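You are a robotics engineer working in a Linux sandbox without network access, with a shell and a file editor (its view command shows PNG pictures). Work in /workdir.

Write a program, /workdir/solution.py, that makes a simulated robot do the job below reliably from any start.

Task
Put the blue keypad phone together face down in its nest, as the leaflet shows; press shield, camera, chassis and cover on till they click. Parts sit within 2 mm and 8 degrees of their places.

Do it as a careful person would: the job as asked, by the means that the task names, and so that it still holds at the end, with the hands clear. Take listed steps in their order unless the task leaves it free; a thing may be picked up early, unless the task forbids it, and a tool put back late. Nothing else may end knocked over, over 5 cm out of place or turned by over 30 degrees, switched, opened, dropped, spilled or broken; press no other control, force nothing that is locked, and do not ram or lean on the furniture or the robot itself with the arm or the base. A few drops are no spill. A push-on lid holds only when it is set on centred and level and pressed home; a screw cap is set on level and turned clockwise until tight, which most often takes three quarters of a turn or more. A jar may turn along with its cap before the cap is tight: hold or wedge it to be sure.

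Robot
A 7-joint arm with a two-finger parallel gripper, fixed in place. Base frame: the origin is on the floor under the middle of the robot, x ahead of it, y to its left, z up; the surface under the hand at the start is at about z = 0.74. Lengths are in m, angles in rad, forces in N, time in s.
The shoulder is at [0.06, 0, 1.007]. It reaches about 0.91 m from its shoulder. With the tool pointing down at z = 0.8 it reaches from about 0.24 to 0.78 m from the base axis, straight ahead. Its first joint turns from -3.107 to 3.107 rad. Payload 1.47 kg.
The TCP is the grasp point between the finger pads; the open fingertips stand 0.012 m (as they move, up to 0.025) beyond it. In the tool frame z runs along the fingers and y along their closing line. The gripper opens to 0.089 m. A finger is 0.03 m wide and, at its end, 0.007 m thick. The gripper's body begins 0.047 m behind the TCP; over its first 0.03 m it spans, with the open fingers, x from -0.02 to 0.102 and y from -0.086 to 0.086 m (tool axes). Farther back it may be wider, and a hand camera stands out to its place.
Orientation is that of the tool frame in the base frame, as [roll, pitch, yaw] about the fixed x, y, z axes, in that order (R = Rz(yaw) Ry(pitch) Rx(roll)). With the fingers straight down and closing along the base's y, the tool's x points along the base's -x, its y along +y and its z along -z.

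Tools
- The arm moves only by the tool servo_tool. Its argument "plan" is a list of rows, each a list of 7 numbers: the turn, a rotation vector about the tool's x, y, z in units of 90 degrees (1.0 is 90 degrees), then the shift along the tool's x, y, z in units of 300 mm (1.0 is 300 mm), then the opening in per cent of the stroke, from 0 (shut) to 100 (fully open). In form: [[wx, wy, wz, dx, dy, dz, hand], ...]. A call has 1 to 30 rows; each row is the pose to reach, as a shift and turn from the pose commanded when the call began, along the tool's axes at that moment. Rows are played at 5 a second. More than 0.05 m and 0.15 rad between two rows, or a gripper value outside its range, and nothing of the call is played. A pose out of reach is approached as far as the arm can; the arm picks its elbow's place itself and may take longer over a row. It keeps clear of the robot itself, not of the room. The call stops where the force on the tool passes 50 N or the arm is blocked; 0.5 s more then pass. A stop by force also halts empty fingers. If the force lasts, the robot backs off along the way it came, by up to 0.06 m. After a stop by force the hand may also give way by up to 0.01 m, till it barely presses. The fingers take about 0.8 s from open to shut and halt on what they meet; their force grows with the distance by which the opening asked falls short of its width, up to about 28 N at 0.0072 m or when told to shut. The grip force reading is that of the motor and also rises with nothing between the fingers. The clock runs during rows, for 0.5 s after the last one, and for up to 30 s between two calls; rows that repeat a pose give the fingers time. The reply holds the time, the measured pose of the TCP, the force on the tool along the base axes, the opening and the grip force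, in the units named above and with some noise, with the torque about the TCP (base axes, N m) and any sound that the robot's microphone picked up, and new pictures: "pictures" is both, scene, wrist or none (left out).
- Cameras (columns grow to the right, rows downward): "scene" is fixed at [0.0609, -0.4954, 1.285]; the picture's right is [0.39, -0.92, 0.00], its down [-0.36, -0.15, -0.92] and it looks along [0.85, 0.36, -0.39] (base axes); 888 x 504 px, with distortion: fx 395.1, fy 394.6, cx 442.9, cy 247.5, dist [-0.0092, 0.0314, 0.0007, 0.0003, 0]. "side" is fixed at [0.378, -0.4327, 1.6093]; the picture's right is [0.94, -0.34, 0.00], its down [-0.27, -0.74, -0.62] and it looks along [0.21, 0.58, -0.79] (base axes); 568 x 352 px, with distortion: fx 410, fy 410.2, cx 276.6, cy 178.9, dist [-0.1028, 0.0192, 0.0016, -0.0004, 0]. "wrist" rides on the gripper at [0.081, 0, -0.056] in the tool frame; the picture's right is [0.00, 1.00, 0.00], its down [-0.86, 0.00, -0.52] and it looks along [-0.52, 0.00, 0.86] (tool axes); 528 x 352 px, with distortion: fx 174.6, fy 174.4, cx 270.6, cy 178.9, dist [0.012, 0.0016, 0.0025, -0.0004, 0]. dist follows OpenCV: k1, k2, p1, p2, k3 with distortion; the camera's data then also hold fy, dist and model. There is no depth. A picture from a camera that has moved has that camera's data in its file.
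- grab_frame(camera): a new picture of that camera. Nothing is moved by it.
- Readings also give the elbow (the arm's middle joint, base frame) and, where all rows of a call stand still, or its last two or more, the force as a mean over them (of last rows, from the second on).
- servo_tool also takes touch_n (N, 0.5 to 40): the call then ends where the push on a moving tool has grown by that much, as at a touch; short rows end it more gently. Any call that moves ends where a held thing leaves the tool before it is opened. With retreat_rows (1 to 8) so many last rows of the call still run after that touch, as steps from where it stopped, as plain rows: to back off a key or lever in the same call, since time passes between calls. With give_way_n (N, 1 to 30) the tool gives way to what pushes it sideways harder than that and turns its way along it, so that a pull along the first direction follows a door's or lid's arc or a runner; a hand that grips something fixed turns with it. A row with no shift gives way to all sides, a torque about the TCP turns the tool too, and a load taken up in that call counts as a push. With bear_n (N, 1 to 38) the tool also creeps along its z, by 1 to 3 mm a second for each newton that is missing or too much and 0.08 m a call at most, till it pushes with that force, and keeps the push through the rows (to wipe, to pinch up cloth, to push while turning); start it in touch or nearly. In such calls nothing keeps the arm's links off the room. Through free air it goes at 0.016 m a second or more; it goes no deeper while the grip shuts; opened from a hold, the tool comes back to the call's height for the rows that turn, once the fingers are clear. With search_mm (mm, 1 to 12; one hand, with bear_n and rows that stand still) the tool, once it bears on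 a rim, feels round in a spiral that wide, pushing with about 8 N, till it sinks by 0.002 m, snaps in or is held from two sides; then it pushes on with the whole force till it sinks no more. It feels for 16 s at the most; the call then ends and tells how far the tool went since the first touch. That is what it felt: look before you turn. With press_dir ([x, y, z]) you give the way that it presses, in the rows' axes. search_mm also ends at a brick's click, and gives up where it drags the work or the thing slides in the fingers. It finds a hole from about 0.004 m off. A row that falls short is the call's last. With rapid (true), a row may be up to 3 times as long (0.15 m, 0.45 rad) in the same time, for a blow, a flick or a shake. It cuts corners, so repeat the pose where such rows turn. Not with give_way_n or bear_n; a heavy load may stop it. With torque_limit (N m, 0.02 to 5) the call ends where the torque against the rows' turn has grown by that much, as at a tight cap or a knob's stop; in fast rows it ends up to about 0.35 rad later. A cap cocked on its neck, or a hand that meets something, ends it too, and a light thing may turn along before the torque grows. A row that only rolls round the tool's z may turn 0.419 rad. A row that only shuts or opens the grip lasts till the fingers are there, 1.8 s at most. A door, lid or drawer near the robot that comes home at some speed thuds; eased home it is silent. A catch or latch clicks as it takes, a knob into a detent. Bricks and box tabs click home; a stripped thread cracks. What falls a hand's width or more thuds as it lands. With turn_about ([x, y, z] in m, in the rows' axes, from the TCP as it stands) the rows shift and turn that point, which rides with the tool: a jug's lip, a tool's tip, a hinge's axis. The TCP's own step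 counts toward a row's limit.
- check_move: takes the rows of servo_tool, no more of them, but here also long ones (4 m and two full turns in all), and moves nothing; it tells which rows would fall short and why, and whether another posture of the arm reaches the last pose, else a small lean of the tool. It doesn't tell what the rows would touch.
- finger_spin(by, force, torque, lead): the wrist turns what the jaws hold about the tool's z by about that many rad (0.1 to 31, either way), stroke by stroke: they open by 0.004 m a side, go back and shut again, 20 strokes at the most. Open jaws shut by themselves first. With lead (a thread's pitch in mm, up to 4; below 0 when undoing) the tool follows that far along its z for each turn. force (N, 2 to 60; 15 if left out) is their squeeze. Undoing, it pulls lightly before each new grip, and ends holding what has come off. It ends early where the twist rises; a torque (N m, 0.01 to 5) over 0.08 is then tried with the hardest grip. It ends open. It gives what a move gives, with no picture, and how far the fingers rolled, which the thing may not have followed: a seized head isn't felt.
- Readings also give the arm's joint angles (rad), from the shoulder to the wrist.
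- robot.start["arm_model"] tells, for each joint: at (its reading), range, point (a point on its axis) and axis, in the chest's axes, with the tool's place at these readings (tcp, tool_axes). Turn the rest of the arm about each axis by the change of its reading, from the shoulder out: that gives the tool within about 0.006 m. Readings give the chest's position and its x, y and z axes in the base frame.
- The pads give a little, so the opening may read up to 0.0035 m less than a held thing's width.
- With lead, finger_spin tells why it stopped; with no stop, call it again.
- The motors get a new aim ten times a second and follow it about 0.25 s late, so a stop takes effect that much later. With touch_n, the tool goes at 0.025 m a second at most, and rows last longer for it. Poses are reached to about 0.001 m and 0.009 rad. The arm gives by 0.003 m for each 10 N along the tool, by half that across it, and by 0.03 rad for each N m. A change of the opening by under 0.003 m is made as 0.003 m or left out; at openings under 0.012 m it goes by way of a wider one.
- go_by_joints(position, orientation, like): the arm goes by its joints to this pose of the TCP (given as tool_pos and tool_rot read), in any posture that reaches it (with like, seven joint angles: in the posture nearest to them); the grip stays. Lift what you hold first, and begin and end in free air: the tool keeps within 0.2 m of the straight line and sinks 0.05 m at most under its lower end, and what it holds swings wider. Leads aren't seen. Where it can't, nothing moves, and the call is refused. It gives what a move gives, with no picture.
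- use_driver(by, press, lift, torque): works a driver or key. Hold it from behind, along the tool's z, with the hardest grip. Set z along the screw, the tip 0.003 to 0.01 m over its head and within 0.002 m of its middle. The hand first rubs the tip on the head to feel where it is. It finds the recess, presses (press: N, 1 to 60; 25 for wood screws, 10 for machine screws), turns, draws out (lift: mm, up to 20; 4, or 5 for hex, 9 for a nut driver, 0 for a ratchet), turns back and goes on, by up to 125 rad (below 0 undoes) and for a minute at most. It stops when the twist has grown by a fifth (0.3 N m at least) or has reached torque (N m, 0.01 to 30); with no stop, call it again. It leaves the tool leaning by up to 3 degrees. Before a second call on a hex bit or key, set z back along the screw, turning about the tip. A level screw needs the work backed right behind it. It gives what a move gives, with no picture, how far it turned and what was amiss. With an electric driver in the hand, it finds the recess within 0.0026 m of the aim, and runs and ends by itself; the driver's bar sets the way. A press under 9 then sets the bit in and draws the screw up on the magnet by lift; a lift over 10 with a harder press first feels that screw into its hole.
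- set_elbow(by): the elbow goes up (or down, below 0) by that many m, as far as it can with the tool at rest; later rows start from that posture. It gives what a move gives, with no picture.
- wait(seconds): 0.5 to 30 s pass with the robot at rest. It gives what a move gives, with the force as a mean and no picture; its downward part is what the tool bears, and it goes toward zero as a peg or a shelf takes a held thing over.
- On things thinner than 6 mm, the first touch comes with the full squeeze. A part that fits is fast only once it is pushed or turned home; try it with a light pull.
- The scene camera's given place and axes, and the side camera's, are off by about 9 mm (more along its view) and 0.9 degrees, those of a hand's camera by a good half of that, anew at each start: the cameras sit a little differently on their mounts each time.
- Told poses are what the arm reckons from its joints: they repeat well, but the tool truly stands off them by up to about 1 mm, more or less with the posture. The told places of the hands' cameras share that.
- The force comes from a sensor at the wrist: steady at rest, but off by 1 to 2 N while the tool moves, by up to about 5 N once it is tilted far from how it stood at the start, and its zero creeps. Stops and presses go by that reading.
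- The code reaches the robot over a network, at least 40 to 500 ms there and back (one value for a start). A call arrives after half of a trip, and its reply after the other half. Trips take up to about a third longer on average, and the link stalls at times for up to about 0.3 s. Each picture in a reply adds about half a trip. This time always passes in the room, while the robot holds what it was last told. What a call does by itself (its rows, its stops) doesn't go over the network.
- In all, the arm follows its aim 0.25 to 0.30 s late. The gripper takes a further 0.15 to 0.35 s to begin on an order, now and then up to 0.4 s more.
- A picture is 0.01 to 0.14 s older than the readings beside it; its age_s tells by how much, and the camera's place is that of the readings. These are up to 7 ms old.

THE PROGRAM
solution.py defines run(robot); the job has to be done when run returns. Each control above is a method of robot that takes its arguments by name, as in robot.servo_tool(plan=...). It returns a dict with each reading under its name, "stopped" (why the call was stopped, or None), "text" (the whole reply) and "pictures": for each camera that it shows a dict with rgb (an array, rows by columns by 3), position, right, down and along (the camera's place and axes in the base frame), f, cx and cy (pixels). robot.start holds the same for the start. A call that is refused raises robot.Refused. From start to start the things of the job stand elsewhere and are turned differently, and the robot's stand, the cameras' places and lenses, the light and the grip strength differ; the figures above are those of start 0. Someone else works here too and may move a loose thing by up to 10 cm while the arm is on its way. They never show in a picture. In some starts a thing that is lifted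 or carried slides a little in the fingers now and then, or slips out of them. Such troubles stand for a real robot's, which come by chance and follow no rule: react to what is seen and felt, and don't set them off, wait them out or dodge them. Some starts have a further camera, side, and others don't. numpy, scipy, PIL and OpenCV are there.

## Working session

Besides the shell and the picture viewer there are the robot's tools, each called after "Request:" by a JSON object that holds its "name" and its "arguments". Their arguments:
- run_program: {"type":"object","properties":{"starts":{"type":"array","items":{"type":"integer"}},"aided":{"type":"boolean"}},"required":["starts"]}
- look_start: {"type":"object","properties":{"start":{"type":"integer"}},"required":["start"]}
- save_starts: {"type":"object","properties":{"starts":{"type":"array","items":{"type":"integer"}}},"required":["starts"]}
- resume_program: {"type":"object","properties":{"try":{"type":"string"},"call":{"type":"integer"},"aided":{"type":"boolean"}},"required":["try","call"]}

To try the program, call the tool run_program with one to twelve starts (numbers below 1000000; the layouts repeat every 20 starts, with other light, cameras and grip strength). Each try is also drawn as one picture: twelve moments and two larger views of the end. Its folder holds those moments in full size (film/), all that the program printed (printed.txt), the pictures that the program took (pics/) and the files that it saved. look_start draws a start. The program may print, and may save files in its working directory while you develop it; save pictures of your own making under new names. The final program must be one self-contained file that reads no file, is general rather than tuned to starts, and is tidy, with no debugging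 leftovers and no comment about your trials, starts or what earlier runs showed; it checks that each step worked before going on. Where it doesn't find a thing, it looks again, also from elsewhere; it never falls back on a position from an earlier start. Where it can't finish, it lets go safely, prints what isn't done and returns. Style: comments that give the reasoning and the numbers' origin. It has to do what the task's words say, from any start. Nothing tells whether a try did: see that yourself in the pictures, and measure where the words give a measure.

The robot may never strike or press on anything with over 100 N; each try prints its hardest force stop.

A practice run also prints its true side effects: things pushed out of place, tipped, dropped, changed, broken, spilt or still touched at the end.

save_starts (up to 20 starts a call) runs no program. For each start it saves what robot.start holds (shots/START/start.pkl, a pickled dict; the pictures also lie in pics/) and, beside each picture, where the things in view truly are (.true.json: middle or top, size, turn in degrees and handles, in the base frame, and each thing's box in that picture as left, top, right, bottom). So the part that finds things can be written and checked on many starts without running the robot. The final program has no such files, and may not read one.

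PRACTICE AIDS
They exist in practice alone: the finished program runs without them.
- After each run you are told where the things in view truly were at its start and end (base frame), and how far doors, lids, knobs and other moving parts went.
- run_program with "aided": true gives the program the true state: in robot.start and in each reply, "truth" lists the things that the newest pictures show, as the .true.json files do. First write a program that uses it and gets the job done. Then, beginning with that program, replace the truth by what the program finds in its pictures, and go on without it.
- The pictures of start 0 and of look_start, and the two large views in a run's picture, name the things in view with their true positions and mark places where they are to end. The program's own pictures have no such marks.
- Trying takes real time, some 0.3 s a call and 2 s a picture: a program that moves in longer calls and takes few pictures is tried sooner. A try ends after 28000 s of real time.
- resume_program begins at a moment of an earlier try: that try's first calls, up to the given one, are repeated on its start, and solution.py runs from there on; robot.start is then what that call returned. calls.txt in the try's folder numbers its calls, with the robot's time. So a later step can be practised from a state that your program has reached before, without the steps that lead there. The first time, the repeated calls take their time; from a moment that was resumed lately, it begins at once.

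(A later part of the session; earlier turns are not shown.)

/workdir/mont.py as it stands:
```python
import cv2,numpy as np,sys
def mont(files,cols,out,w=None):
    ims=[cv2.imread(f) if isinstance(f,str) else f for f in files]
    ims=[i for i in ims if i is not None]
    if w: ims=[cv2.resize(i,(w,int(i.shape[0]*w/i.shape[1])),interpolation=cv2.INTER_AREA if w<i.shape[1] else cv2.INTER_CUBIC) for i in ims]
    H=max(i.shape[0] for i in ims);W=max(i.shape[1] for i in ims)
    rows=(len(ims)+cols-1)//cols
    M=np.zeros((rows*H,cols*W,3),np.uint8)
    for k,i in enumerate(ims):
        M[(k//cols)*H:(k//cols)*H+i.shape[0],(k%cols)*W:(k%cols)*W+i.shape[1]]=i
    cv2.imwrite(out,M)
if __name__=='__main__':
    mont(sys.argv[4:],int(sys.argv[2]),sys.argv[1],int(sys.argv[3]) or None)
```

```bash
cd /workdir && cat src/d_vision.py src/e_arm.py
```

```text
# ---------------------------------------------------------------------------------------------
# Seeing: draw a thing into a picture, and move it till drawing and picture agree
# ---------------------------------------------------------------------------------------------

FINE = 4            # drawings are made this much finer than the picture, then averaged down
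LENS_BLUR = 0.7     # px; how soft an edge is in the hand camera's pictures

# How far a fit may stray from its first guess (mm and rad, along the thing's own axes).
FLAT = (10, 10, 0.01, 1e-4, 1e-4, 0.3)      # lies level at a known height
LEVEL = (10, 10, 10, 1e-4, 1e-4, 0.3)       # lies level
FREE = (10, 10, 10, 0.2, 0.2, 0.3)

Fit = namedtuple('Fit', 'pose score seen info')


class View:
    """A picture, freed of lens distortion, with the camera's pose and the pixels it can trust."""

    def __init__(self, picture):
        self.K = np.array([[picture['f'], 0, picture['cx']],
                           [0, picture.get('fy', picture['f']), picture['cy']], [0, 0, 1.0]])
        h, w = picture['rgb'].shape[:2]
        u, v = cv2.initUndistortRectifyMap(self.K, np.array(picture.get('dist', [0.0] * 5), float),
                                           None, self.K, (w, h), cv2.CV_32FC1)
        self.rgb = cv2.remap(picture['rgb'].astype(np.float32), u, v, cv2.INTER_CUBIC,
                             borderMode=cv2.BORDER_REPLICATE)
        self.clear = ((u > 1) & (u < w - 2) & (v > 1) & (v < h - 2)).astype(np.uint8)
        axes = np.array([picture['right'], picture['down'], picture['along']], float).T
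        self.told = pose(*(1000 * np.array(picture['position'], float)))
        self.told[:3, :3] = Rotation.from_matrix(axes).as_matrix()
        self.camera = self.told

    def project(self, T, points):
        """Pixels of points given in the frame T; what is behind the lens lands far outside."""
        q = apply(inv(self.camera) @ T, points)
        return (q[:, :2] / np.maximum(q[:, 2:], 5.0)) * self.K.diagonal()[:2] + self.K[:2, 2]

    def hide(self, T, corners):
        """Distrust the pixels that a convex body covers."""
        hull = cv2.convexHull(np.round(self.project(T, corners) * 16).astype(np.int32))
        cv2.fillConvexPoly(self.clear, hull, 0, shift=4)

    def plan(self, T, size, scale):
        """The picture as a map of the plane z = 0 of T, `scale` mm a pixel, and its valid part."""
        w, h = (int(round(s / scale)) for s in size)
        to_plane = np.array([[scale, 0, -scale * (w - 1) / 2], [0, -scale, scale * (h - 1) / 2],
                             [0, 0, 0], [0, 0, 1]])
        H = self.K @ (inv(self.camera) @ T)[:3] @ to_plane
        flags = cv2.INTER_LINEAR | cv2.WARP_INVERSE_MAP
        ahead = H[2, 0] * np.arange(w) + H[2, 1] * np.arange(h)[:, None] + H[2, 2] > 0
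        valid = cv2.warpPerspective(self.clear * 255, H, (w, h), flags=flags) > 250
        return cv2.warpPerspective(self.rgb, H, (w, h), flags=flags), valid & ahead


def draw(view, things, box):
    """Paints things [(solids, pose)] from the bottom up into the pixel box (u0, v0, u1, v1).

    Gives a fine image of face numbers, and for each number (thing's index, colour, height).
    Going up slab by slab hides what is hidden, as the camera is above all of them.
    """
    u0, v0, u1, v1 = box
    image = np.zeros(((v1 - v0) * FINE, (u1 - u0) * FINE), np.uint8)
    faces = {None: 0}
    eyes = [apply(inv(T), view.camera[:3, 3])[:2] for _, T in things]

    def pixels(T, outline, z):
        uv = view.project(T, np.c_[outline, np.full(len(outline), z)])
        return np.round(((uv - (u0, v0) + 0.5) * FINE - 0.5) * 16).astype(np.int32)

    def number(*face):
        return faces.setdefault(face, len(faces))

    solids = [(i, T, s) for i, (group, T) in enumerate(things) for s in group]
    levels = sorted({round(T[2, 3] + z, 1) for _, T, s in solids for z in (s.z0, s.z1)})
    for below, level in zip([-np.inf] + levels, levels):
        tops = []
        for i, T, s in solids:
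            foot, head = round(T[2, 3] + s.z0, 1), round(T[2, 3] + s.z1, 1)
            if foot <= below and level <= head:
                za, zb = s.z0 + below - foot, s.z1 + level - head
                for o, side in zip(s.outlines, s.sides):
                    edge, sight = np.roll(o, -1, 0) - o, eyes[i] - o
                    facing = edge[:, 1] * sight[:, 0] > edge[:, 0] * sight[:, 1]
                    a, b = pixels(T, o, za), pixels(T, o, zb)
                    n = number(i, side, (s.z0 + s.z1) / 2)
                    for quad in np.stack([a, np.roll(a, -1, 0), np.roll(b, -1, 0), b], 1)[facing]:
                        cv2.fillConvexPoly(image, quad, n, shift=4)
            if head == level:
                tops.append(([pixels(T, o, s.z1) for o in s.outlines], number(i, s.top, s.z1)))
        for outlines, n in tops:
            cv2.fillPoly(image, outlines, n, shift=4)
    return image, list(faces)[1:]


def blur(image, sigma):
    return cv2.GaussianBlur(image, (0, 0), sigma).reshape(image.shape)


def corners_of(solids):
    return np.vstack([np.c_[s.outlines[0], np.full(len(s.outlines[0]), z)]
                      for s in solids for z in (s.z0, s.z1)])


def compare(view, solids, T, ground, others, sigma):
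    """Compares a picture with the drawing of a thing before the colour `ground`, among `others`.

    Light and colour cast are unknown, so each face's colour is fitted, and only edges are compared
    (a band-pass at `sigma` px), which leaves out soft shadows. Gives the normal equations for a
    better pose, the edges' correlation under the drawing's own colours, and the share in view.
    """
    corners = corners_of(solids)
    uv = view.project(T, corners)
    size, margin = view.clear.shape[::-1], int(3 * sigma + 5)
    u0, v0 = np.clip(uv.min(0) - margin, 0, size).astype(int)
    u1, v1 = np.clip(uv.max(0) + margin, 0, size).astype(int)
    unseen = np.zeros((6, 6)), np.zeros(6), 0.0, 0.0
    if min(u1 - u0, v1 - v0) < 2 * margin:
        return unseen
    fine, faces = draw(view, [(solids, T), *others], (u0, v0, u1, v1))

    def share(numbers):
        table = np.zeros(256, np.uint8)
        table[numbers] = 255
        small = cv2.resize(cv2.LUT(fine, table), (u1 - u0, v1 - v0), interpolation=cv2.INTER_AREA)
        return small.astype(np.float32) / 255

    paints = {ground: [0]}
    for n, (_, colour, _) in enumerate(faces, 1):
        paints.setdefault(colour, []).append(n)
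    own = share([n for n, face in enumerate(faces, 1) if face[0] == 0]) > 0
    clear = view.clear[v0:v1, u0:u1].astype(np.float32)
    reach = 2 * int(1.5 * sigma + 2) + 1
    near = (cv2.dilate(own.astype(np.uint8), np.ones((reach, reach))) > 0) & (clear > 0)
    if near.sum() < 40:
        return unseen
    weights = [blur(clear, s)[..., None] + 1e-4 for s in (sigma, 2 * sigma + 1.5)]

    def edges(image):
        image = image * clear[..., None]
        return blur(image, sigma) / weights[0] - blur(image, 2 * sigma + 1.5) / weights[1]

    picture = view.rgb[v0:v1, u0:u1]
    shares = blur(np.dstack([share(numbers) for numbers in paints.values()]), LENS_BLUR)
    drawn = np.array(list(paints), np.float32)
    drawn *= picture[near].mean(0) / (shares[near] @ drawn).mean(0)
    basis = edges(shares)
    A, b = basis[near], edges(picture)[near]
    expected = A @ drawn
    colours = drawn + np.linalg.solve(A.T @ A + 0.1 / sigma * np.eye(len(drawn)), A.T @ (b - expected))
    model = basis @ colours.astype(np.float32)
    error = b - model[near]

    # How each pixel's point on the thing moves in the picture with each of the six freedoms.
    heights = np.full(256, -99, np.float32)
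    heights[1:len(faces) + 1] = [z if i == 0 else -99 for i, _, z in faces]
    height = heights[fine[FINE // 2::FINE, FINE // 2::FINE]]
    height = np.maximum(cv2.dilate(height, np.ones((3, 3))), corners[:, 2].min())[near]
    v, u = np.nonzero(near)
    rays = np.c_[u + u0, v + v0, np.ones(len(u))] @ inv(view.K).T
    eye = inv(T) @ view.camera
    depth = (height - eye[2, 3]) / (rays @ eye[2, :3])
    points = apply(eye, rays * depth[:, None])
    du, dv = (np.gradient(model, axis=k)[near] * view.K[1 - k, 1 - k] for k in (1, 0))
    slope = np.stack([du, dv, -du * rays[:, :1] - dv * rays[:, 1:2]], -1) @ eye[:3, :3].T
    slope /= -depth[:, None, None]
    J = np.concatenate([slope, np.cross(points[:, None], slope)], -1).reshape(-1, 6)

    # Large errors are edges that the drawing lacks, and count less. Neighbouring pixels and the
    # three colours share their errors, about ten to one.
    miss = np.linalg.norm(error, axis=1)
    trust = np.repeat(1 / (1 + (miss / (4 * np.median(miss) + 1e-3)) ** 2), 3)
    trust /= 10 * np.mean(miss ** 2) + 1e-3
    score = (expected * b).sum() / np.sqrt((expected ** 2).sum() * (b ** 2).sum() + 1e-9)
    hull = cv2.convexHull((uv - (u0, v0)).astype(np.float32))
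    inside = cv2.fillConvexPoly(np.zeros_like(clear), hull.astype(np.int32), 1)
    seen = min(1.0, (inside * clear).sum() / cv2.contourArea(hull))
    return J.T @ (J * trust[:, None]), J.T @ (trust * error.ravel()), float(score), float(seen)


def fit(views, solids, guess, ground, others=(), spread=FLAT, coarse=2.5):
    """Refines a pose in all views at once; makes good an error of about twice `coarse` px."""
    T, prior = guess, np.diag(1 / np.square(spread))
    for sigma in [s for s in (4.0, 4.0, 2.5, 2.5, 1.5, 1.5) if s <= coarse] + [0.7] * 4:
        H, g, scores, seen = zip(*(compare(view, solids, T, ground, others, sigma) for view in views))
        T = T @ twist(np.linalg.solve(sum(H) + prior, sum(g) + prior @ untwist(inv(T) @ guess)))
    return Fit(T, np.dot(scores, seen) / (sum(seen) + 1e-9), max(seen), sum(H))


def search(view, solids, ground, around, radius, turn=np.pi, count=3):
    """The likeliest poses of a thing within `radius` mm and `turn` rad of the pose `around`.

    The thing's plan is slid over the picture's plan, both in the logarithm of brightness: there
    light and colour cast drop out, and the contrast of an edge can be matched too.
    """
    corners = corners_of(solids)
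    half, top = np.linalg.norm(corners[:, :2], axis=1).max(), max(s.z1 for s in solids)
    scale = max(half / 22, 0.7)
    n = int(half / scale) + 4
    side = 2 * (n + int(radius / scale)) + 1
    plan, valid = view.plan(around @ pose(z=top), (side * scale,) * 2, scale / 2)
    plan, valid = (cv2.resize(a.astype(np.float32), (side, side), interpolation=cv2.INTER_AREA)
                   for a in (plan, valid))
    if not valid.any():
        return []

    def edges(image, weight):
        image = np.log(np.maximum(image, 0) + 0.1 * image[weight > 0].mean()) * weight[..., None]
        sharp, soft = (blur(image, s) / (blur(weight, s)[..., None] + 1e-4) for s in (1, 3))
        band = (sharp - soft) * weight[..., None]
        return band - 0.5 * band.mean(2, keepdims=True)     # shadows change brightness, not hue

    plan = edges(plan, valid)
    energy = np.square(plan).sum(2)
    found = []
    for yaw in np.linspace(-turn, turn, 2 * int(turn * half / scale / 3) + 1) if turn else [0.0]:
        image = np.full(((2 * n + 1) * FINE,) * 2 + (3,), ground, np.float32)
        for s in sorted(solids, key=lambda s: s.z1):
            outlines = [(o @ pose(yaw=yaw)[:2, :2].T * (1, -1) / scale + n + 0.5) * FINE - 0.5
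                        for o in s.outlines]
            cv2.fillPoly(image, [np.round(16 * o).astype(np.int32) for o in outlines], s.top, shift=4)
        image = cv2.resize(image, (2 * n + 1,) * 2, interpolation=cv2.INTER_AREA)
        area = cv2.dilate((np.abs(image - ground).sum(2) > 1).astype(np.float32), np.ones((5, 5)))
        pattern = edges(image, np.ones_like(area)) * area[..., None]
        match = 2 * cv2.matchTemplate(plan, pattern, cv2.TM_CCORR) / (
            cv2.matchTemplate(energy, area, cv2.TM_CCORR) + np.square(pattern).sum())
        for _ in range(count):
            _, best, _, (u, v) = cv2.minMaxLoc(match)
            cv2.circle(match, (u, v), n // 2, -1, -1)
            x, y = (np.array([u, v]) + n - side // 2) * (scale, -scale)
            found.append((best, x, y, yaw))
    chosen = []
    for best, x, y, yaw in sorted(found, reverse=True):
        if all(np.hypot(x - a, y - b) > half / 2 or abs(wrap(yaw - c)) > 0.6 for _, a, b, c in chosen):
            chosen.append((best, x, y, yaw))
    return [(best, around @ pose(x, y, 0, yaw)) for best, x, y, yaw in chosen[:count]]

# ---------------------------------------------------------------------------------------------
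# The arm
# ---------------------------------------------------------------------------------------------

SHOULDER = np.array([60.0, 0.0, 1007.0])
STROKE = 88.8       # mm between the open fingers
FINGER = 15.0       # half of a finger's width


def hand(heading, lean=0.0):
    """The tool pointing down with its camera toward `heading`; a lean tips the fingers that way."""
    return pose(yaw=heading) @ twist([0, 0, 0, 0, -lean, 0]) @ np.diag([1.0, -1, -1, 1])


def tip(opening):
    """How far the fingertips stand beyond the TCP: they swing on links of 53.5 mm."""
    return np.sqrt(53.5 ** 2 - (opening / 2 - 9.6) ** 2) - 28.3


def above(T, height):
    return pose(z=height) @ T


def box(x, y, z):
    return [(a, b, c) for a in x for b in y for c in z]


def bearing(T):
    return np.arctan2(T[1, 3] - SHOULDER[1], T[0, 3] - SHOULDER[0])


def wrist_turn(T):
    """About the last joint's angle: the camera's heading, counted from straight outward."""
    return wrap(yaw_of(T) - bearing(T))


def reachable(T):
    """The wrist sits 267 mm behind the TCP and 76 mm off its axis, at most 647 mm from the shoulder;
    7 mm of that are kept in hand. The last joint stops at 3.05 rad."""
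    x, y, z = apply(inv(T), SHOULDER)
    return np.hypot(np.hypot(x, y) - 76, z + 267) < 640 and abs(wrist_turn(T)) < 2.8


class Arm:
    """Moves in base coordinates. Rows count from the pose last commanded, which is kept in `aim`."""

    def __init__(self, robot):
        self.robot = robot
        self.read(robot.start)
        self.aim, self.asked = self.tool, self.opening
        self.mount = None               # the hand camera's told pose in the tool frame
        self.mount_error = np.eye(4)    # its true pose in the told one

    def read(self, reply):
        self.reply = reply
        self.tool = pose(*(1000 * np.array(reply['tool_pos'], float)))
        self.tool[:3, :3] = Rotation.from_euler('xyz', reply['tool_rot']).as_matrix()
        self.opening = 1000 * reply['opening']

    def play(self, poses, **options):
        """Runs through poses, five a second; tells whether nothing stopped it."""
        for first in range(0, len(poses), 30):
            chunk = poses[first:first + 30]
            steps = [untwist(inv(self.aim) @ T) for T in chunk]
            percent = float(np.clip(100 * self.asked / STROKE, 0, 100))
            plan = [[*(s[3:] / (np.pi / 2)).tolist(), *(s[:3] / 300).tolist(), percent] for s in steps]
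            self.read(self.robot.servo_tool(plan=plan, **options))
            if self.reply['stopped']:
                self.aim = self.tool
                return False
            self.aim = chunk[-1]
        return True

    @staticmethod
    def line(A, B, step):
        """Poses from A to B, `step` mm apart at most and eased at both ends. The hand turns by way
        of straight outward, since the last joint can't pass the opposite heading."""
        turn = wrist_turn(B) - wrist_turn(A) + wrap(bearing(B) - bearing(A))
        tilt = untwist(inv(A) @ pose(yaw=-turn) @ B)[3:]
        shift = B[:3, 3] - A[:3, 3]
        rows = max(np.linalg.norm(shift) / step, (abs(turn) + np.linalg.norm(tilt)) / 0.13)
        count = int(np.ceil(rows)) + (2 if rows > 1 else 0)
        speeds = [min(k + 1, count - k, 3) for k in range(max(count, 1))]
        poses = []
        for t in np.cumsum(speeds) / np.sum(speeds):
            T = pose(yaw=t * turn) @ A @ twist([0, 0, 0, *(t * tilt)])
            T[:3, 3] = A[:3, 3] + t * shift
            poses.append(T)
        return poses

    def go(self, *stops, step=40.0, opening=None):
        """Goes through the given poses in straight lines and comes to rest."""
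        if opening is not None:
            self.asked = opening
        poses = [self.aim]
        for T in stops:
            poses += self.line(poses[-1], T, step)
        return self.play(poses[1:] + poses[-1:])

    def go_by_joints(self, T):
        """To T with the elbow up and the last joint near the middle of its range."""
        rpy = Rotation.from_matrix(T[:3, :3]).as_euler('xyz')
        self.read(self.robot.go_by_joints(position=(T[:3, 3] / 1000).tolist(), orientation=rpy.tolist(),
                                          like=[float(bearing(T)), 0, 0, 1.9, 0, 1.3, 0]))
        self.aim = self.tool

    def grip(self, opening):
        self.asked = opening
        self.play([self.aim] * 4)

    def miss(self, T, lever):
        """How far off T the fingertips are: along x, y and z, and by the turn at `lever` mm."""
        point = (0, 0, tip(self.opening))
        shift = apply(self.tool, point) - apply(T, point)
        return np.r_[shift, lever * untwist(self.tool @ inv(T))[5]]

    def land(self, T, within, lever, hop=2.5, tries=8):
        """Comes to rest within `within` mm of T. The arm sticks some 0.8 mm short of its aim and
        stops with a scatter of 0.3 mm, so each correction is made with a small hop."""
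        for _ in range(tries):
            miss = np.abs(self.miss(T, lever))
            if max(miss[0] + 0.5 * miss[3], miss[1] + 0.5 * miss[3], miss[2] / 2) < within:
                return True
            self.aim = self.aim @ twist(0.7 * untwist(inv(self.aim) @ self.tool))
            if not self.play([above(T, hop), above(T, hop), above(T, hop / 2), T, T]):
                return False
        return False

    def feel(self, depth, force=2.0, step=1.0):
        """Sinks by `depth` mm at most, till the push has grown by `force`; tells whether it has."""
        count = int(np.ceil(depth / step))
        return not self.play([above(self.aim, -depth * (k + 1) / count) for k in range(count)],
                             touch_n=force)

    def look(self, width=0.0, margin=1.0):
        """A picture from the hand, less what its fingers hide when they hold a thing of `width`."""
        view = View(self.robot.grab_frame(camera='wrist')['pictures']['wrist'])
        if self.mount is None:
            self.mount = inv(self.tool) @ view.told
        view.tool = view.told @ inv(self.mount)
        view.camera = view.told @ self.mount_error
        y, z, m = max(self.opening, width) / 2, tip(self.opening), margin
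        for side in (1, -1):
            pad = box((-FINGER - m, FINGER + m), (side * (y - m), side * (y + 7 + m)), (z - 45, z + m))
            rib = box((-8 - m, 8 + m), (side * (y + 6), side * (y + 14 + m)), (z - 45, z - 9 + m))
            link = box((-18 - m, 18 + m), (side * (y + 4 - m), side * (y + 20 + m)), (z - 45, z - 38 + m))
            for body in (pad, rib, link + box((-18, 18), (side * 6, side * 88), (-60, -50))):
                view.hide(view.tool, body)
        view.hide(view.tool, box((-22, 22 + m), (-50, 50), (-70, -45 + m)))
        return view
```

```bash
cd /workdir && cat src/f_job.py src/z_dev.py build.py dev.py; ls runs
```

```text
# ---------------------------------------------------------------------------------------------
# The job
# ---------------------------------------------------------------------------------------------

Part = namedtuple('Part', 'size carrier seat turn shift tips clicks')
Q = np.pi / 2
PARTS = {
    'shell':      Part((54, 120, 5.8), 'nest', (0, 0, 0), 0, 0, 0.8, False),
    'menu pad':   Part((42, 15, 4), 'shell', (0, -5.5, 0), 0, 0, 1.5, False),
    'number pad': Part((42, 39, 4), 'shell', (0, -33, 0), 0, 0, 1.5, False),
    'earpiece':   Part((16, 7, 3), 'shell', (0, 51.3, 1.2), 0, -10, 0.8, False),
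    'screen':     Part((41, 41, 3), 'shell', (0, 25, 1.2), 0, 0, 0.8, False),
    'board':      Part((48, 114, 1), 'shell', (0, 0, 4.3), 0, 0, -1.3, False),
    'camera':     Part((9, 9, 5), 'board', (0, 47.3, 1), 0, -8, 2.0, True),
    'shield':     Part((30, 16, 3), 'board', (0, 27.2, 1), 0, 0, 0.8, True),
    'motor':      Part((10, 10, 4), 'board', (-15.1, 47.3, 1), -Q, -7, 1.5, False),
    'torch':      Part((10, 8, 5), 'board', (15.1, 47.3, 1), Q, -7, 2.2, False),
    'SIM':        Part((25, 15, 1), 'board', (0, -9, 1), 0, 0, -1.3, False),
    'speaker':    Part((22, 15, 4), 'board', (0, -46.3, 1), 0, 0, 1.5, False),
    'chassis':    Part((54, 120, 7.6), 'shell', (0, 0, 4), 0, 0, 1.5, True),
    'battery':    Part((34, 50, 5), 'chassis', (0, -9.2, 4), 0, 0, 2.5, False),
    'cover':      Part((54, 120, 6), 'chassis', (0, 0, 5.8), 0, 0, 2.0, True),
}
BEDS = {'nest': CREAM, 'shell': (55, 55, 55), 'board': GREEN, 'chassis': (60, 60, 60)}
REST = 753.0

Grip = namedtuple('Grip', 'tool width')


class Unfinished(Exception):
    """A step can't be done."""


def level(T):
    return pose(*T[:3, 3], yaw_of(T))


def grip_on(name, turn, lean, shift, skew=0.0):
    part = PARTS[name]
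    width = part.size[1 if abs(np.sin(turn)) > 0.5 else 0]
    depth = part.size[2] - part.tips
    bite = min(FINGER, depth / (2 * np.tan(lean) + 1e-9))
    width = width / np.cos(skew) + 2 * bite * abs(np.tan(skew))
    toe = shift * unit(Q + turn) - bite * unit(Q + turn + skew)
    return Grip(pose(*toe, part.tips) @ hand(Q + turn + skew, lean) @ pose(FINGER, 0, -tip(width)), width)


class Assembly:
    def __init__(self, robot):
        self.arm = Arm(robot)
        self.placed = {}        # poses of the nest and of what sits in it
        self.survey = []

    # --- getting about

    def travel(self, T, step=40.0, opening=None, clear=45.0):
        """To T by way of a height where the fingertips clear the parts."""
        z = REST + clear + 25 - 10
        A = self.arm.aim
        if np.linalg.norm(A[:2, 3] - T[:2, 3]) < 15:
            return self.arm.go(T, step=step, opening=opening)
        stops = [above(P, z - P[2, 3]) for P in (A, T) if P[2, 3] < z - 1]
        return self.arm.go(*stops, T, step=step, opening=opening)

    def over(self, point, H, height):
        """The tool pose, turned like H, whose camera is straight over `point`, tips `height` above."""
        T = H.copy()
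        lens = (self.arm.mount @ self.arm.mount_error)[:3, 3]
        T[:2, 3] = point[:2] - (T[:3, :3] @ lens)[:2]
        T[2, 3] = point[2] + height + 25
        return T

    # --- the nest

    def find_nest(self):
        arm = self.arm
        for k, heading in enumerate((0.4, 1.1, -0.3, 1.8, -1.0)):
            T = pose(400, 60, 1020) @ hand(heading, 0.75)
            if k == 0:
                arm.go_by_joints(T)
            arm.go(T, opening=STROKE)
            view = arm.look(margin=6)
            fits = [fit([view], NEST, T, TABLE) for _, T in
                    search(view, NEST, TABLE, pose(*(SHOULDER[:2] + 500 * unit(heading)), REST), 500)]
            best = max(fits, key=lambda f: f.score * f.seen, default=None)
            log('nest?', heading, best and (best.score, best.seen, best.pose))
            if best and best.score * best.seen > 0.55:
                T = best.pose
                return T if T[:2, 1] @ unit(bearing(T)) > 0 else T @ pose(yaw=np.pi)
        raise Unfinished('the nest is not in sight')

    def calibrate(self, nest):
        arm = self.arm
        views, fits = [], []
        heading = yaw_of(nest) + Q
        for turn, lean, height, back in [(0, 0.3, 90, -15), (1.4, 0, 45, -15), (-1.4, 0, 45, -15),
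                                         (0, 0.45, 40, 0), (0, 0, 35, -60)]:
            T = self.over(nest[:3, 3], hand(heading + turn, lean), height)
            self.travel(pose(*(-back * unit(heading + turn))) @ T)
            view = arm.look(margin=6)
            (_, guess), = search(view, NEST, TABLE, nest, 40, 0.15, 1)
            f = fit([view], NEST, guess, TABLE, spread=LEVEL, coarse=4)
            f = fit([view], NEST, f.pose, TABLE, spread=FREE, coarse=0)
            log('cal', f.score, f.seen, f.pose)
            if not views:
                nest = pose(*f.pose[:2, 3], REST, yaw_of(f.pose))
            views.append(view)
            fits.append(f)
        arm.go(above(nest, tip(0) + 10) @ hand(Q), opening=0)
        arm.grip(0)
        if not arm.feel(20, step=1.5):
            raise Unfinished('no floor is felt in the nest')
        floor = arm.tool[2, 3] - tip(0)
        log('floor', floor, arm.reply['contact_force'])
        arm.go(above(arm.aim, 20))
        sights = [inv(view.camera) @ f.pose for view, f in zip(views, fits)]
        spread = np.diag([0.1, 0.1, 0.1, 5e-4, 5e-4, 5e-4]) ** 2
        weights = [np.linalg.cholesky(inv(inv(f.info) + spread)).T for f in fits]

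        def misses(p):
            T = pose(p[6], p[7], floor, p[8])
            return np.concatenate([W @ untwist(inv(view.told @ twist(p[:6]) @ sight) @ T)
                                   for view, sight, W in zip(views, sights, weights)])

        p = least_squares(misses, [0] * 6 + [*nest[:2, 3], yaw_of(nest)], loss='soft_l1', f_scale=2,
                          x_scale=[1, 1, 1, 0.01, 0.01, 0.01, 1, 1, 0.01]).x
        arm.mount_error = twist(p[:6])
        self.placed['nest'] = pose(p[6], p[7], floor, p[8])
        log('X', p[:3], np.degrees(p[3:6]), 'nest', self.placed['nest'])
        for view, sight in zip(views, sights):
            log('  res', untwist(inv(view.told @ twist(p[:6]) @ sight) @ self.placed['nest']) * [1, 1, 1, 57.3, 57.3, 57.3])

    # --- finding parts

    def look_round(self, spots):
        nest, views = self.placed['nest'], []
        for x, y in spots:
            self.travel(self.over(apply(nest, (x, y, 0)), nest @ hand(Q, 0.3), 45), opening=STROKE)
            views.append(self.arm.look())
        return views

    def context(self, name, T):
        if np.linalg.norm(T[:2, 3] - self.placed['nest'][:2, 3]) > 80:
            return MAT, []
        return CREAM, [(DRAWINGS.get(n, NEST), P) for n, P in self.placed.items() if n != name]

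    def seat(self, name):
        return self.placed[PARTS[name].carrier] @ pose(*PARTS[name].seat)

    def roomy(self, T):
        x, y, z = apply(inv(self.placed['nest']) @ T, box((112,), (-20, 20), (-47,))).T
        return (y < self.back + 0.47 * (z + 13)).all() and (x > -405).all()

    def plan_grip(self, name, T):
        part = PARTS[name]
        options = [(lean + 2 * abs(skew) + abs(shift) / 200, lean, shift, skew)
                   for lean in (0, 0.2, 0.3, 0.4, 0.5, 0.6)
                   for shift in ((0, -15, -30) if name == 'cover' else (0,))
                   for skew in (np.arange(-4, 5) * 0.12 if name == 'cover' else (0,))]
        for _, lean, shift, skew in sorted(options):
            grip = grip_on(name, part.turn, lean, part.shift + shift, skew)
            if all(reachable(P @ grip.tool) and self.roomy(P @ grip.tool) for P in (T, self.seat(name))):
                log('grip', name, lean, shift, skew)
                return grip
        raise Unfinished(f'the {name} is out of reach')

    def top_view(self, name, T, grip, opening=None, width=0.0, step=40.0):
        self.travel(self.over(T[:3, 3], T @ grip.tool, 25), opening=opening, step=step, clear=35)
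        return self.arm.look(width)

    def install(self, name):
        arm, part, solids = self.arm, PARTS[name], DRAWINGS[name]
        nest = self.placed['nest']
        found = []
        for view in self.survey:
            around = pose(*view.camera[:2, 3], nest[2, 3], yaw_of(nest) + (Q if name == 'cover' else 0))
            found += search(view, solids, MAT, around, 170, 0 if name == 'motor' else 0.45)
        found.sort(key=lambda c: -c[0])
        log('cands', name, [(round(s, 2), T[:2, 3].round()) for s, T in found[:5]])
        T = found[0][1]
        grip = self.plan_grip(name, T)
        wide = min(STROKE, grip.width + 12)
        top = self.top_view(name, T, grip, wide)
        (s, T), = search(top, solids, MAT, T, 15, 0 if name == 'motor' else 0.3, 1)
        f1 = fit([top], solids, T, MAT, spread=FLAT if name != 'motor' else (10, 10, .01, 1e-4, 1e-4, 1e-4))
        T = f1.pose
        grip = self.plan_grip(name, T)
        self.travel(above(T @ grip.tool, 12), clear=25)
        slant = arm.look()
        f2 = fit([top, slant], solids, T, MAT, spread=LEVEL if name != 'motor' else (10, 10, 10, 1e-4, 1e-4, 1e-4), coarse=1.5)
        T = f2.pose
        log('located', name, s, f1.score, f1.pose, f2.score, f2.pose)
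        show(f'{name}_a', [top, slant], [(solids, T)])
        if PROBE:
            self.probe(name, T, grip)
        arm.go(above(T @ grip.tool, 4), step=10, opening=wide)
        arm.go(T @ grip.tool, step=2)
        ok = arm.land(T @ grip.tool, 0.5, 5)
        log('landed', ok, arm.miss(T @ grip.tool, 50))
        arm.grip(part.size[1 if part.turn else 0] - 3.5)
        log('gripped', arm.opening, arm.reply['grip_force'], arm.reply['contact_force'], arm.miss(T @ grip.tool, 50))
        v0 = arm.look(grip.width, 0.5)
        held = inv(v0.tool) @ T
        g0 = fit([v0], solids, T, MAT, coarse=1.5)
        log('  in grip', g0.score, untwist(inv(T) @ g0.pose) * [1, 1, 1, 57.3, 57.3, 57.3])
        arm.go(above(arm.aim, 6), step=2)
        seat = self.seat(name)
        v1 = self.top_view(name, seat, grip, width=grip.width, step=25)
        g1 = fit([v1], solids, v1.tool @ held, *self.context(name, v1.tool @ held), spread=(3, 3, 0.3, 0.01, 0.01, 0.1), coarse=1.5)
        log('  carried', g1.score, untwist(inv(v1.tool @ held) @ g1.pose) * [1, 1, 1, 57.3, 57.3, 57.3], arm.opening, arm.reply['grip_force'])
        show(f'{name}_b', [v0], [(solids, g0.pose)])
        show(f'{name}_c', [v1], [(solids, g1.pose)])
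        v1.hide(g1.pose, corners_of(solids))
        if part.carrier != 'nest' and name != 'chassis':
            c = fit([v1], DRAWINGS[part.carrier], self.placed[part.carrier], *self.context(part.carrier, seat), coarse=1.5)
            log('  carrier', c.score, untwist(inv(self.placed[part.carrier]) @ c.pose) * [1, 1, 1, 57.3, 57.3, 57.3])
            show(f'{name}_d', [v1], [(DRAWINGS[part.carrier], c.pose)])
            self.placed[part.carrier] = c.pose
        # The pads centre the part and square it; along them it stays where it lay.
        G = inv(held)
        if abs(wrap(yaw_of(grip.tool) - Q, Q)) < 0.01:
            slide = untwist(inv(grip.tool) @ G)
            G = grip.tool @ twist([slide[0], 0, slide[2], 0, slide[4], 0])
        seat = self.seat(name)
        goal = seat @ G
        self.travel(above(goal, 7), step=20, clear=30)
        lever = max(part.size) / 2
        ok = arm.land(above(goal, 7), 0.25, lever)
        log('  hover', ok, arm.miss(above(goal, 7), lever))
        touched = arm.feel(9, step=0.8)
        log('  touch', touched, arm.miss(goal, lever), arm.reply['contact_force'])
        v2 = arm.look(grip.width, 0.5)
        show(f'{name}_e', [v2], [(solids, v2.tool @ inv(G))])
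        arm.grip(grip.width + 5)
        log('  released', arm.miss(goal, lever), arm.reply['contact_force'], sounds(arm.reply))
        arm.go(above(arm.aim, 8), step=3)
        slant = arm.look()
        top = self.top_view(name, seat, grip)
        f = fit([top, slant], solids, seat, *self.context(name, seat), spread=FREE, coarse=2.5)
        log('  result', f.score, untwist(inv(seat) @ f.pose) * [1, 1, 1, 57.3, 57.3, 57.3])
        show(f'{name}_f', [top, slant], [(solids, f.pose)])
        self.placed[name] = level(f.pose)
        self.pat(name)

    def probe(self, name, T, grip):
        arm = self.arm
        G = grip.tool
        lean = np.arcsin(-G[2, 2]); lean = Q - lean
        P = T @ pose(0, 0, PARTS[name].size[2] + 4) @ hand(yaw_of(G), lean) @ pose(FINGER if lean > 0.01 else 0, 0, -tip(0))
        arm.go(above(P, 5), opening=0)
        arm.grip(0)
        arm.go(P)
        arm.feel(10)
        log('  probe top - seen top', arm.tool[2, 3] - P[2, 3] + 4)
        arm.go(above(P, 8), step=3)

    def pat(self, name):
        arm, part = self.arm, PARTS[name]
        if name == 'shell':
            return
        x, y = {'motor': (-8, 0), 'earpiece': (0, -2), 'chassis': (0, 26), 'board': (0, -27)}.get(name, (0, 0))
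        P = self.placed[name] @ pose(x, y, part.size[2] + tip(0)) @ hand(0)
        self.travel(above(P, 8), opening=0, clear=30)
        arm.grip(0)
        arm.land(above(P, 3), 0.6, 1)
        arm.feel(9)
        height = lambda: round(arm.tool[2, 3] - tip(0) - self.placed['nest'][2, 3], 2)
        log('  pat: top above floor', height(), 'seen', P[2, 3] - tip(0) - self.placed['nest'][2, 3])
        if part.clicks:
            for force in (8, 14, 20, 26, 32, 38):
                arm.play([arm.aim] * 3, bear_n=force)
                log('  press', force, height(), arm.reply['contact_force'], sounds(arm.reply))
                if 'click' in arm.reply['text']:
                    break
            arm.aim = arm.tool
            arm.go(above(P, 3), step=3)
            arm.feel(9)
            log('  pat: top above floor', height())
            self.placed[name][2, 3] = arm.tool[2, 3] - tip(0) - part.size[2]
        arm.go(above(P, 10), step=4)

    def run(self):
        self.calibrate(self.find_nest())
        self.back = 190
        self.survey = self.look_round([(-215, 40), (-215, -90), (215, -90), (215, 40)])
        for name in PARTS:
            self.install(name)


def run(robot):
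    job = Assembly(robot)
    job.run()
import glob,sys
fs=sorted(glob.glob('/workdir/src/[a-y]_*.py'))
fs+=['/workdir/'+a for a in sys.argv[1:]]
open('/workdir/solution.py','w').write('\n'.join(open(f).read().rstrip('\n')+'\n' for f in fs))
compile(open('/workdir/solution.py').read(),'s','exec');print('built',fs)
import pickle,glob,sys,time
for f in sorted(glob.glob('/workdir/src/[a-d]_*.py')): exec(open(f).read())
from mont import mont
np.set_printoptions(linewidth=200,suppress=True,precision=2)
def tipz(w): return -28.3+np.sqrt(53.5**2-(w/2-9.6)**2)
MR=np.array([[0,1,0],[-0.8559,0,-0.5172],[-0.5172,0,0.8559]]).T
MR=Rotation.from_matrix(MR).as_matrix()
def box3(x,y,z): return np.array([(a,b,c) for a in x for b in y for c in z],float)
def mkview(s,X=np.eye(4),m=2.0):
    v=View(s['pic']); v.camera=v.told@X
    v.tool=pose(*(1000*s['p'])); v.tool[:3,:3]=v.told[:3,:3]@MR.T
    w=s['opening']*1000;t=tipz(w)
    for k in (1,-1):
        v.hide(v.tool,box3((-15-m,15+m),(k*(w/2-m),k*(w/2+7+m)),(t-45,t+m)))
        v.hide(v.tool,box3((-8-m,8+m),(k*(w/2+6),k*(w/2+14+m)),(t-45,t-9+m)))
        v.hide(v.tool,np.vstack([box3((-18-m,18+m),(k*(w/2+4-m),k*(w/2+20+m)),(t-45,t-38+m)),box3((-18,18),(k*6,k*88),(-60,-50))]))
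    v.hide(v.tool,box3((-22,22+m),(-50,50),(-70,-45+m)))
    return v
def overlay(v,things,box=None,z=4,gain=None):
    h,w=v.clear.shape; box=box or (0,0,w,h); u0,v0,u1,v1=box
    fine,faces=draw(v,things,box)
    im=cv2.resize(v.rgb[v0:v1,u0:u1],None,fx=FINE,fy=FINE,interpolation=cv2.INTER_CUBIC)
    im=np.clip(255*np.clip(im/255*(gain or 1.2),0,1)**0.7,0,255).astype(np.uint8)[:,:,::-1].copy()
    e=(fine!=np.roll(fine,1,0))|(fine!=np.roll(fine,1,1)); im[e]=im[e]//2+np.array((127,0,127),np.uint8)
    c=cv2.resize(v.clear[v0:v1,u0:u1],None,fx=FINE,fy=FINE,interpolation=cv2.INTER_NEAREST); im[(c!=np.roll(c,1,0))|(c!=np.roll(c,1,1))]=(0,255,255)
    return im if z==FINE else cv2.resize(im,None,fx=z/FINE,fy=z/FINE,interpolation=cv2.INTER_AREA)
def roi(v,solids,T,m=12):
    c=np.vstack([np.c_[s.outlines[0],np.full(len(s.outlines[0]),s.z1)] for s in solids]);uv=v.project(T,c);h,w=v.clear.shape
    return (*np.clip(uv.min(0)-m,0,(w,h)).astype(int),*np.clip(uv.max(0)+m,0,(w,h)).astype(int))
def handeye(views,fits,T0,X0=np.eye(4),verbose=True):
    obs=[inv(v.camera)@f.pose for v,f in zip(views,fits)]
    Ls=[np.linalg.cholesky(inv(inv(f.info)*10+np.diag([.05,.05,.05,3e-4,3e-4,3e-4])**2)).T for f in fits]
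    def res(p,raw=False):
        X=twist(p[:6]);T=pose(*p[6:10])
        d=[untwist(inv(v.told@X@o)@T) for v,o in zip(views,obs)]
        return np.array(d) if raw else np.concatenate([L@e for L,e in zip(Ls,d)])
    r=least_squares(res,np.r_[untwist(X0),T0[:3,3],yaw_of(T0)],x_scale=[1,1,1,.01,.01,.01,1,1,1,.01])
    if verbose: print('X',r.x[:3],np.degrees(r.x[3:6]),'T',r.x[6:9],np.degrees(r.x[9]));print(res(r.x,True)*[1,1,1,57.3,57.3,57.3])
    return twist(r.x[:6]),pose(*r.x[6:10])

def gridded(v,T,size,scale=0.15,step=10,gain=1.2,gam=0.6):
    w,h=(int(round(s/scale)) for s in size)
    tp=np.array([[scale,0,-scale*(w-1)/2],[0,-scale,scale*(h-1)/2],[0,0,0],[0,0,1]])
    H=v.K@(inv(v.camera)@T)[:3]@tp
    im=cv2.warpPerspective(v.rgb,H,(w,h),flags=cv2.INTER_CUBIC|cv2.WARP_INVERSE_MAP)
    im=np.clip(255*np.clip(im/255*gain,0,1)**gam,0,255).astype(np.uint8)[:,:,::-1].copy()
    if step:
      for x in np.arange(-200,200,step):
        for y in np.arange(-200,200,step):
            u,vv=int(round((w-1)/2+x/scale)),int(round((h-1)/2-y/scale))
            if 0<=u<w and 0<=vv<h: cv2.drawMarker(im,(u,vv),(255,0,255) if x or y else (0,255,255),cv2.MARKER_CROSS,5 if x and y else 11)
    return im
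def painted(v,things,ground,box):
    fine,faces=draw(v,things,box)
    lut=np.array([ground]+[f[1] for f in faces],np.float32)
    u0,v0,u1,v1=box
    a=lut[fine];b=cv2.resize(v.rgb[v0:v1,u0:u1],None,fx=FINE,fy=FINE,interpolation=cv2.INTER_CUBIC)
    a*=b.mean()/a.mean()
    return [np.clip(255*np.clip(i/255*1.4,0,1)**0.7,0,255).astype(np.uint8)[:,:,::-1] for i in (a,b)]
NAMES={'shell':'blue front shell','number pad':'white number pad','menu pad':'green menu pad','screen':'small screen module','earpiece':'black earpiece','board':'long green board','camera':'square camera','shield':'steel board shield','motor':'coin motor','torch':'white torch module','SIM':'yellow sim card','speaker':'ringer speaker','chassis':'rear chassis','battery':'small grey battery','cover':'blue battery cover'}
002_start1
003_start8
004_start8
005_start8
006_start8
007_start14
008_start14cat: src/z_dev.py: No such file or directory
```

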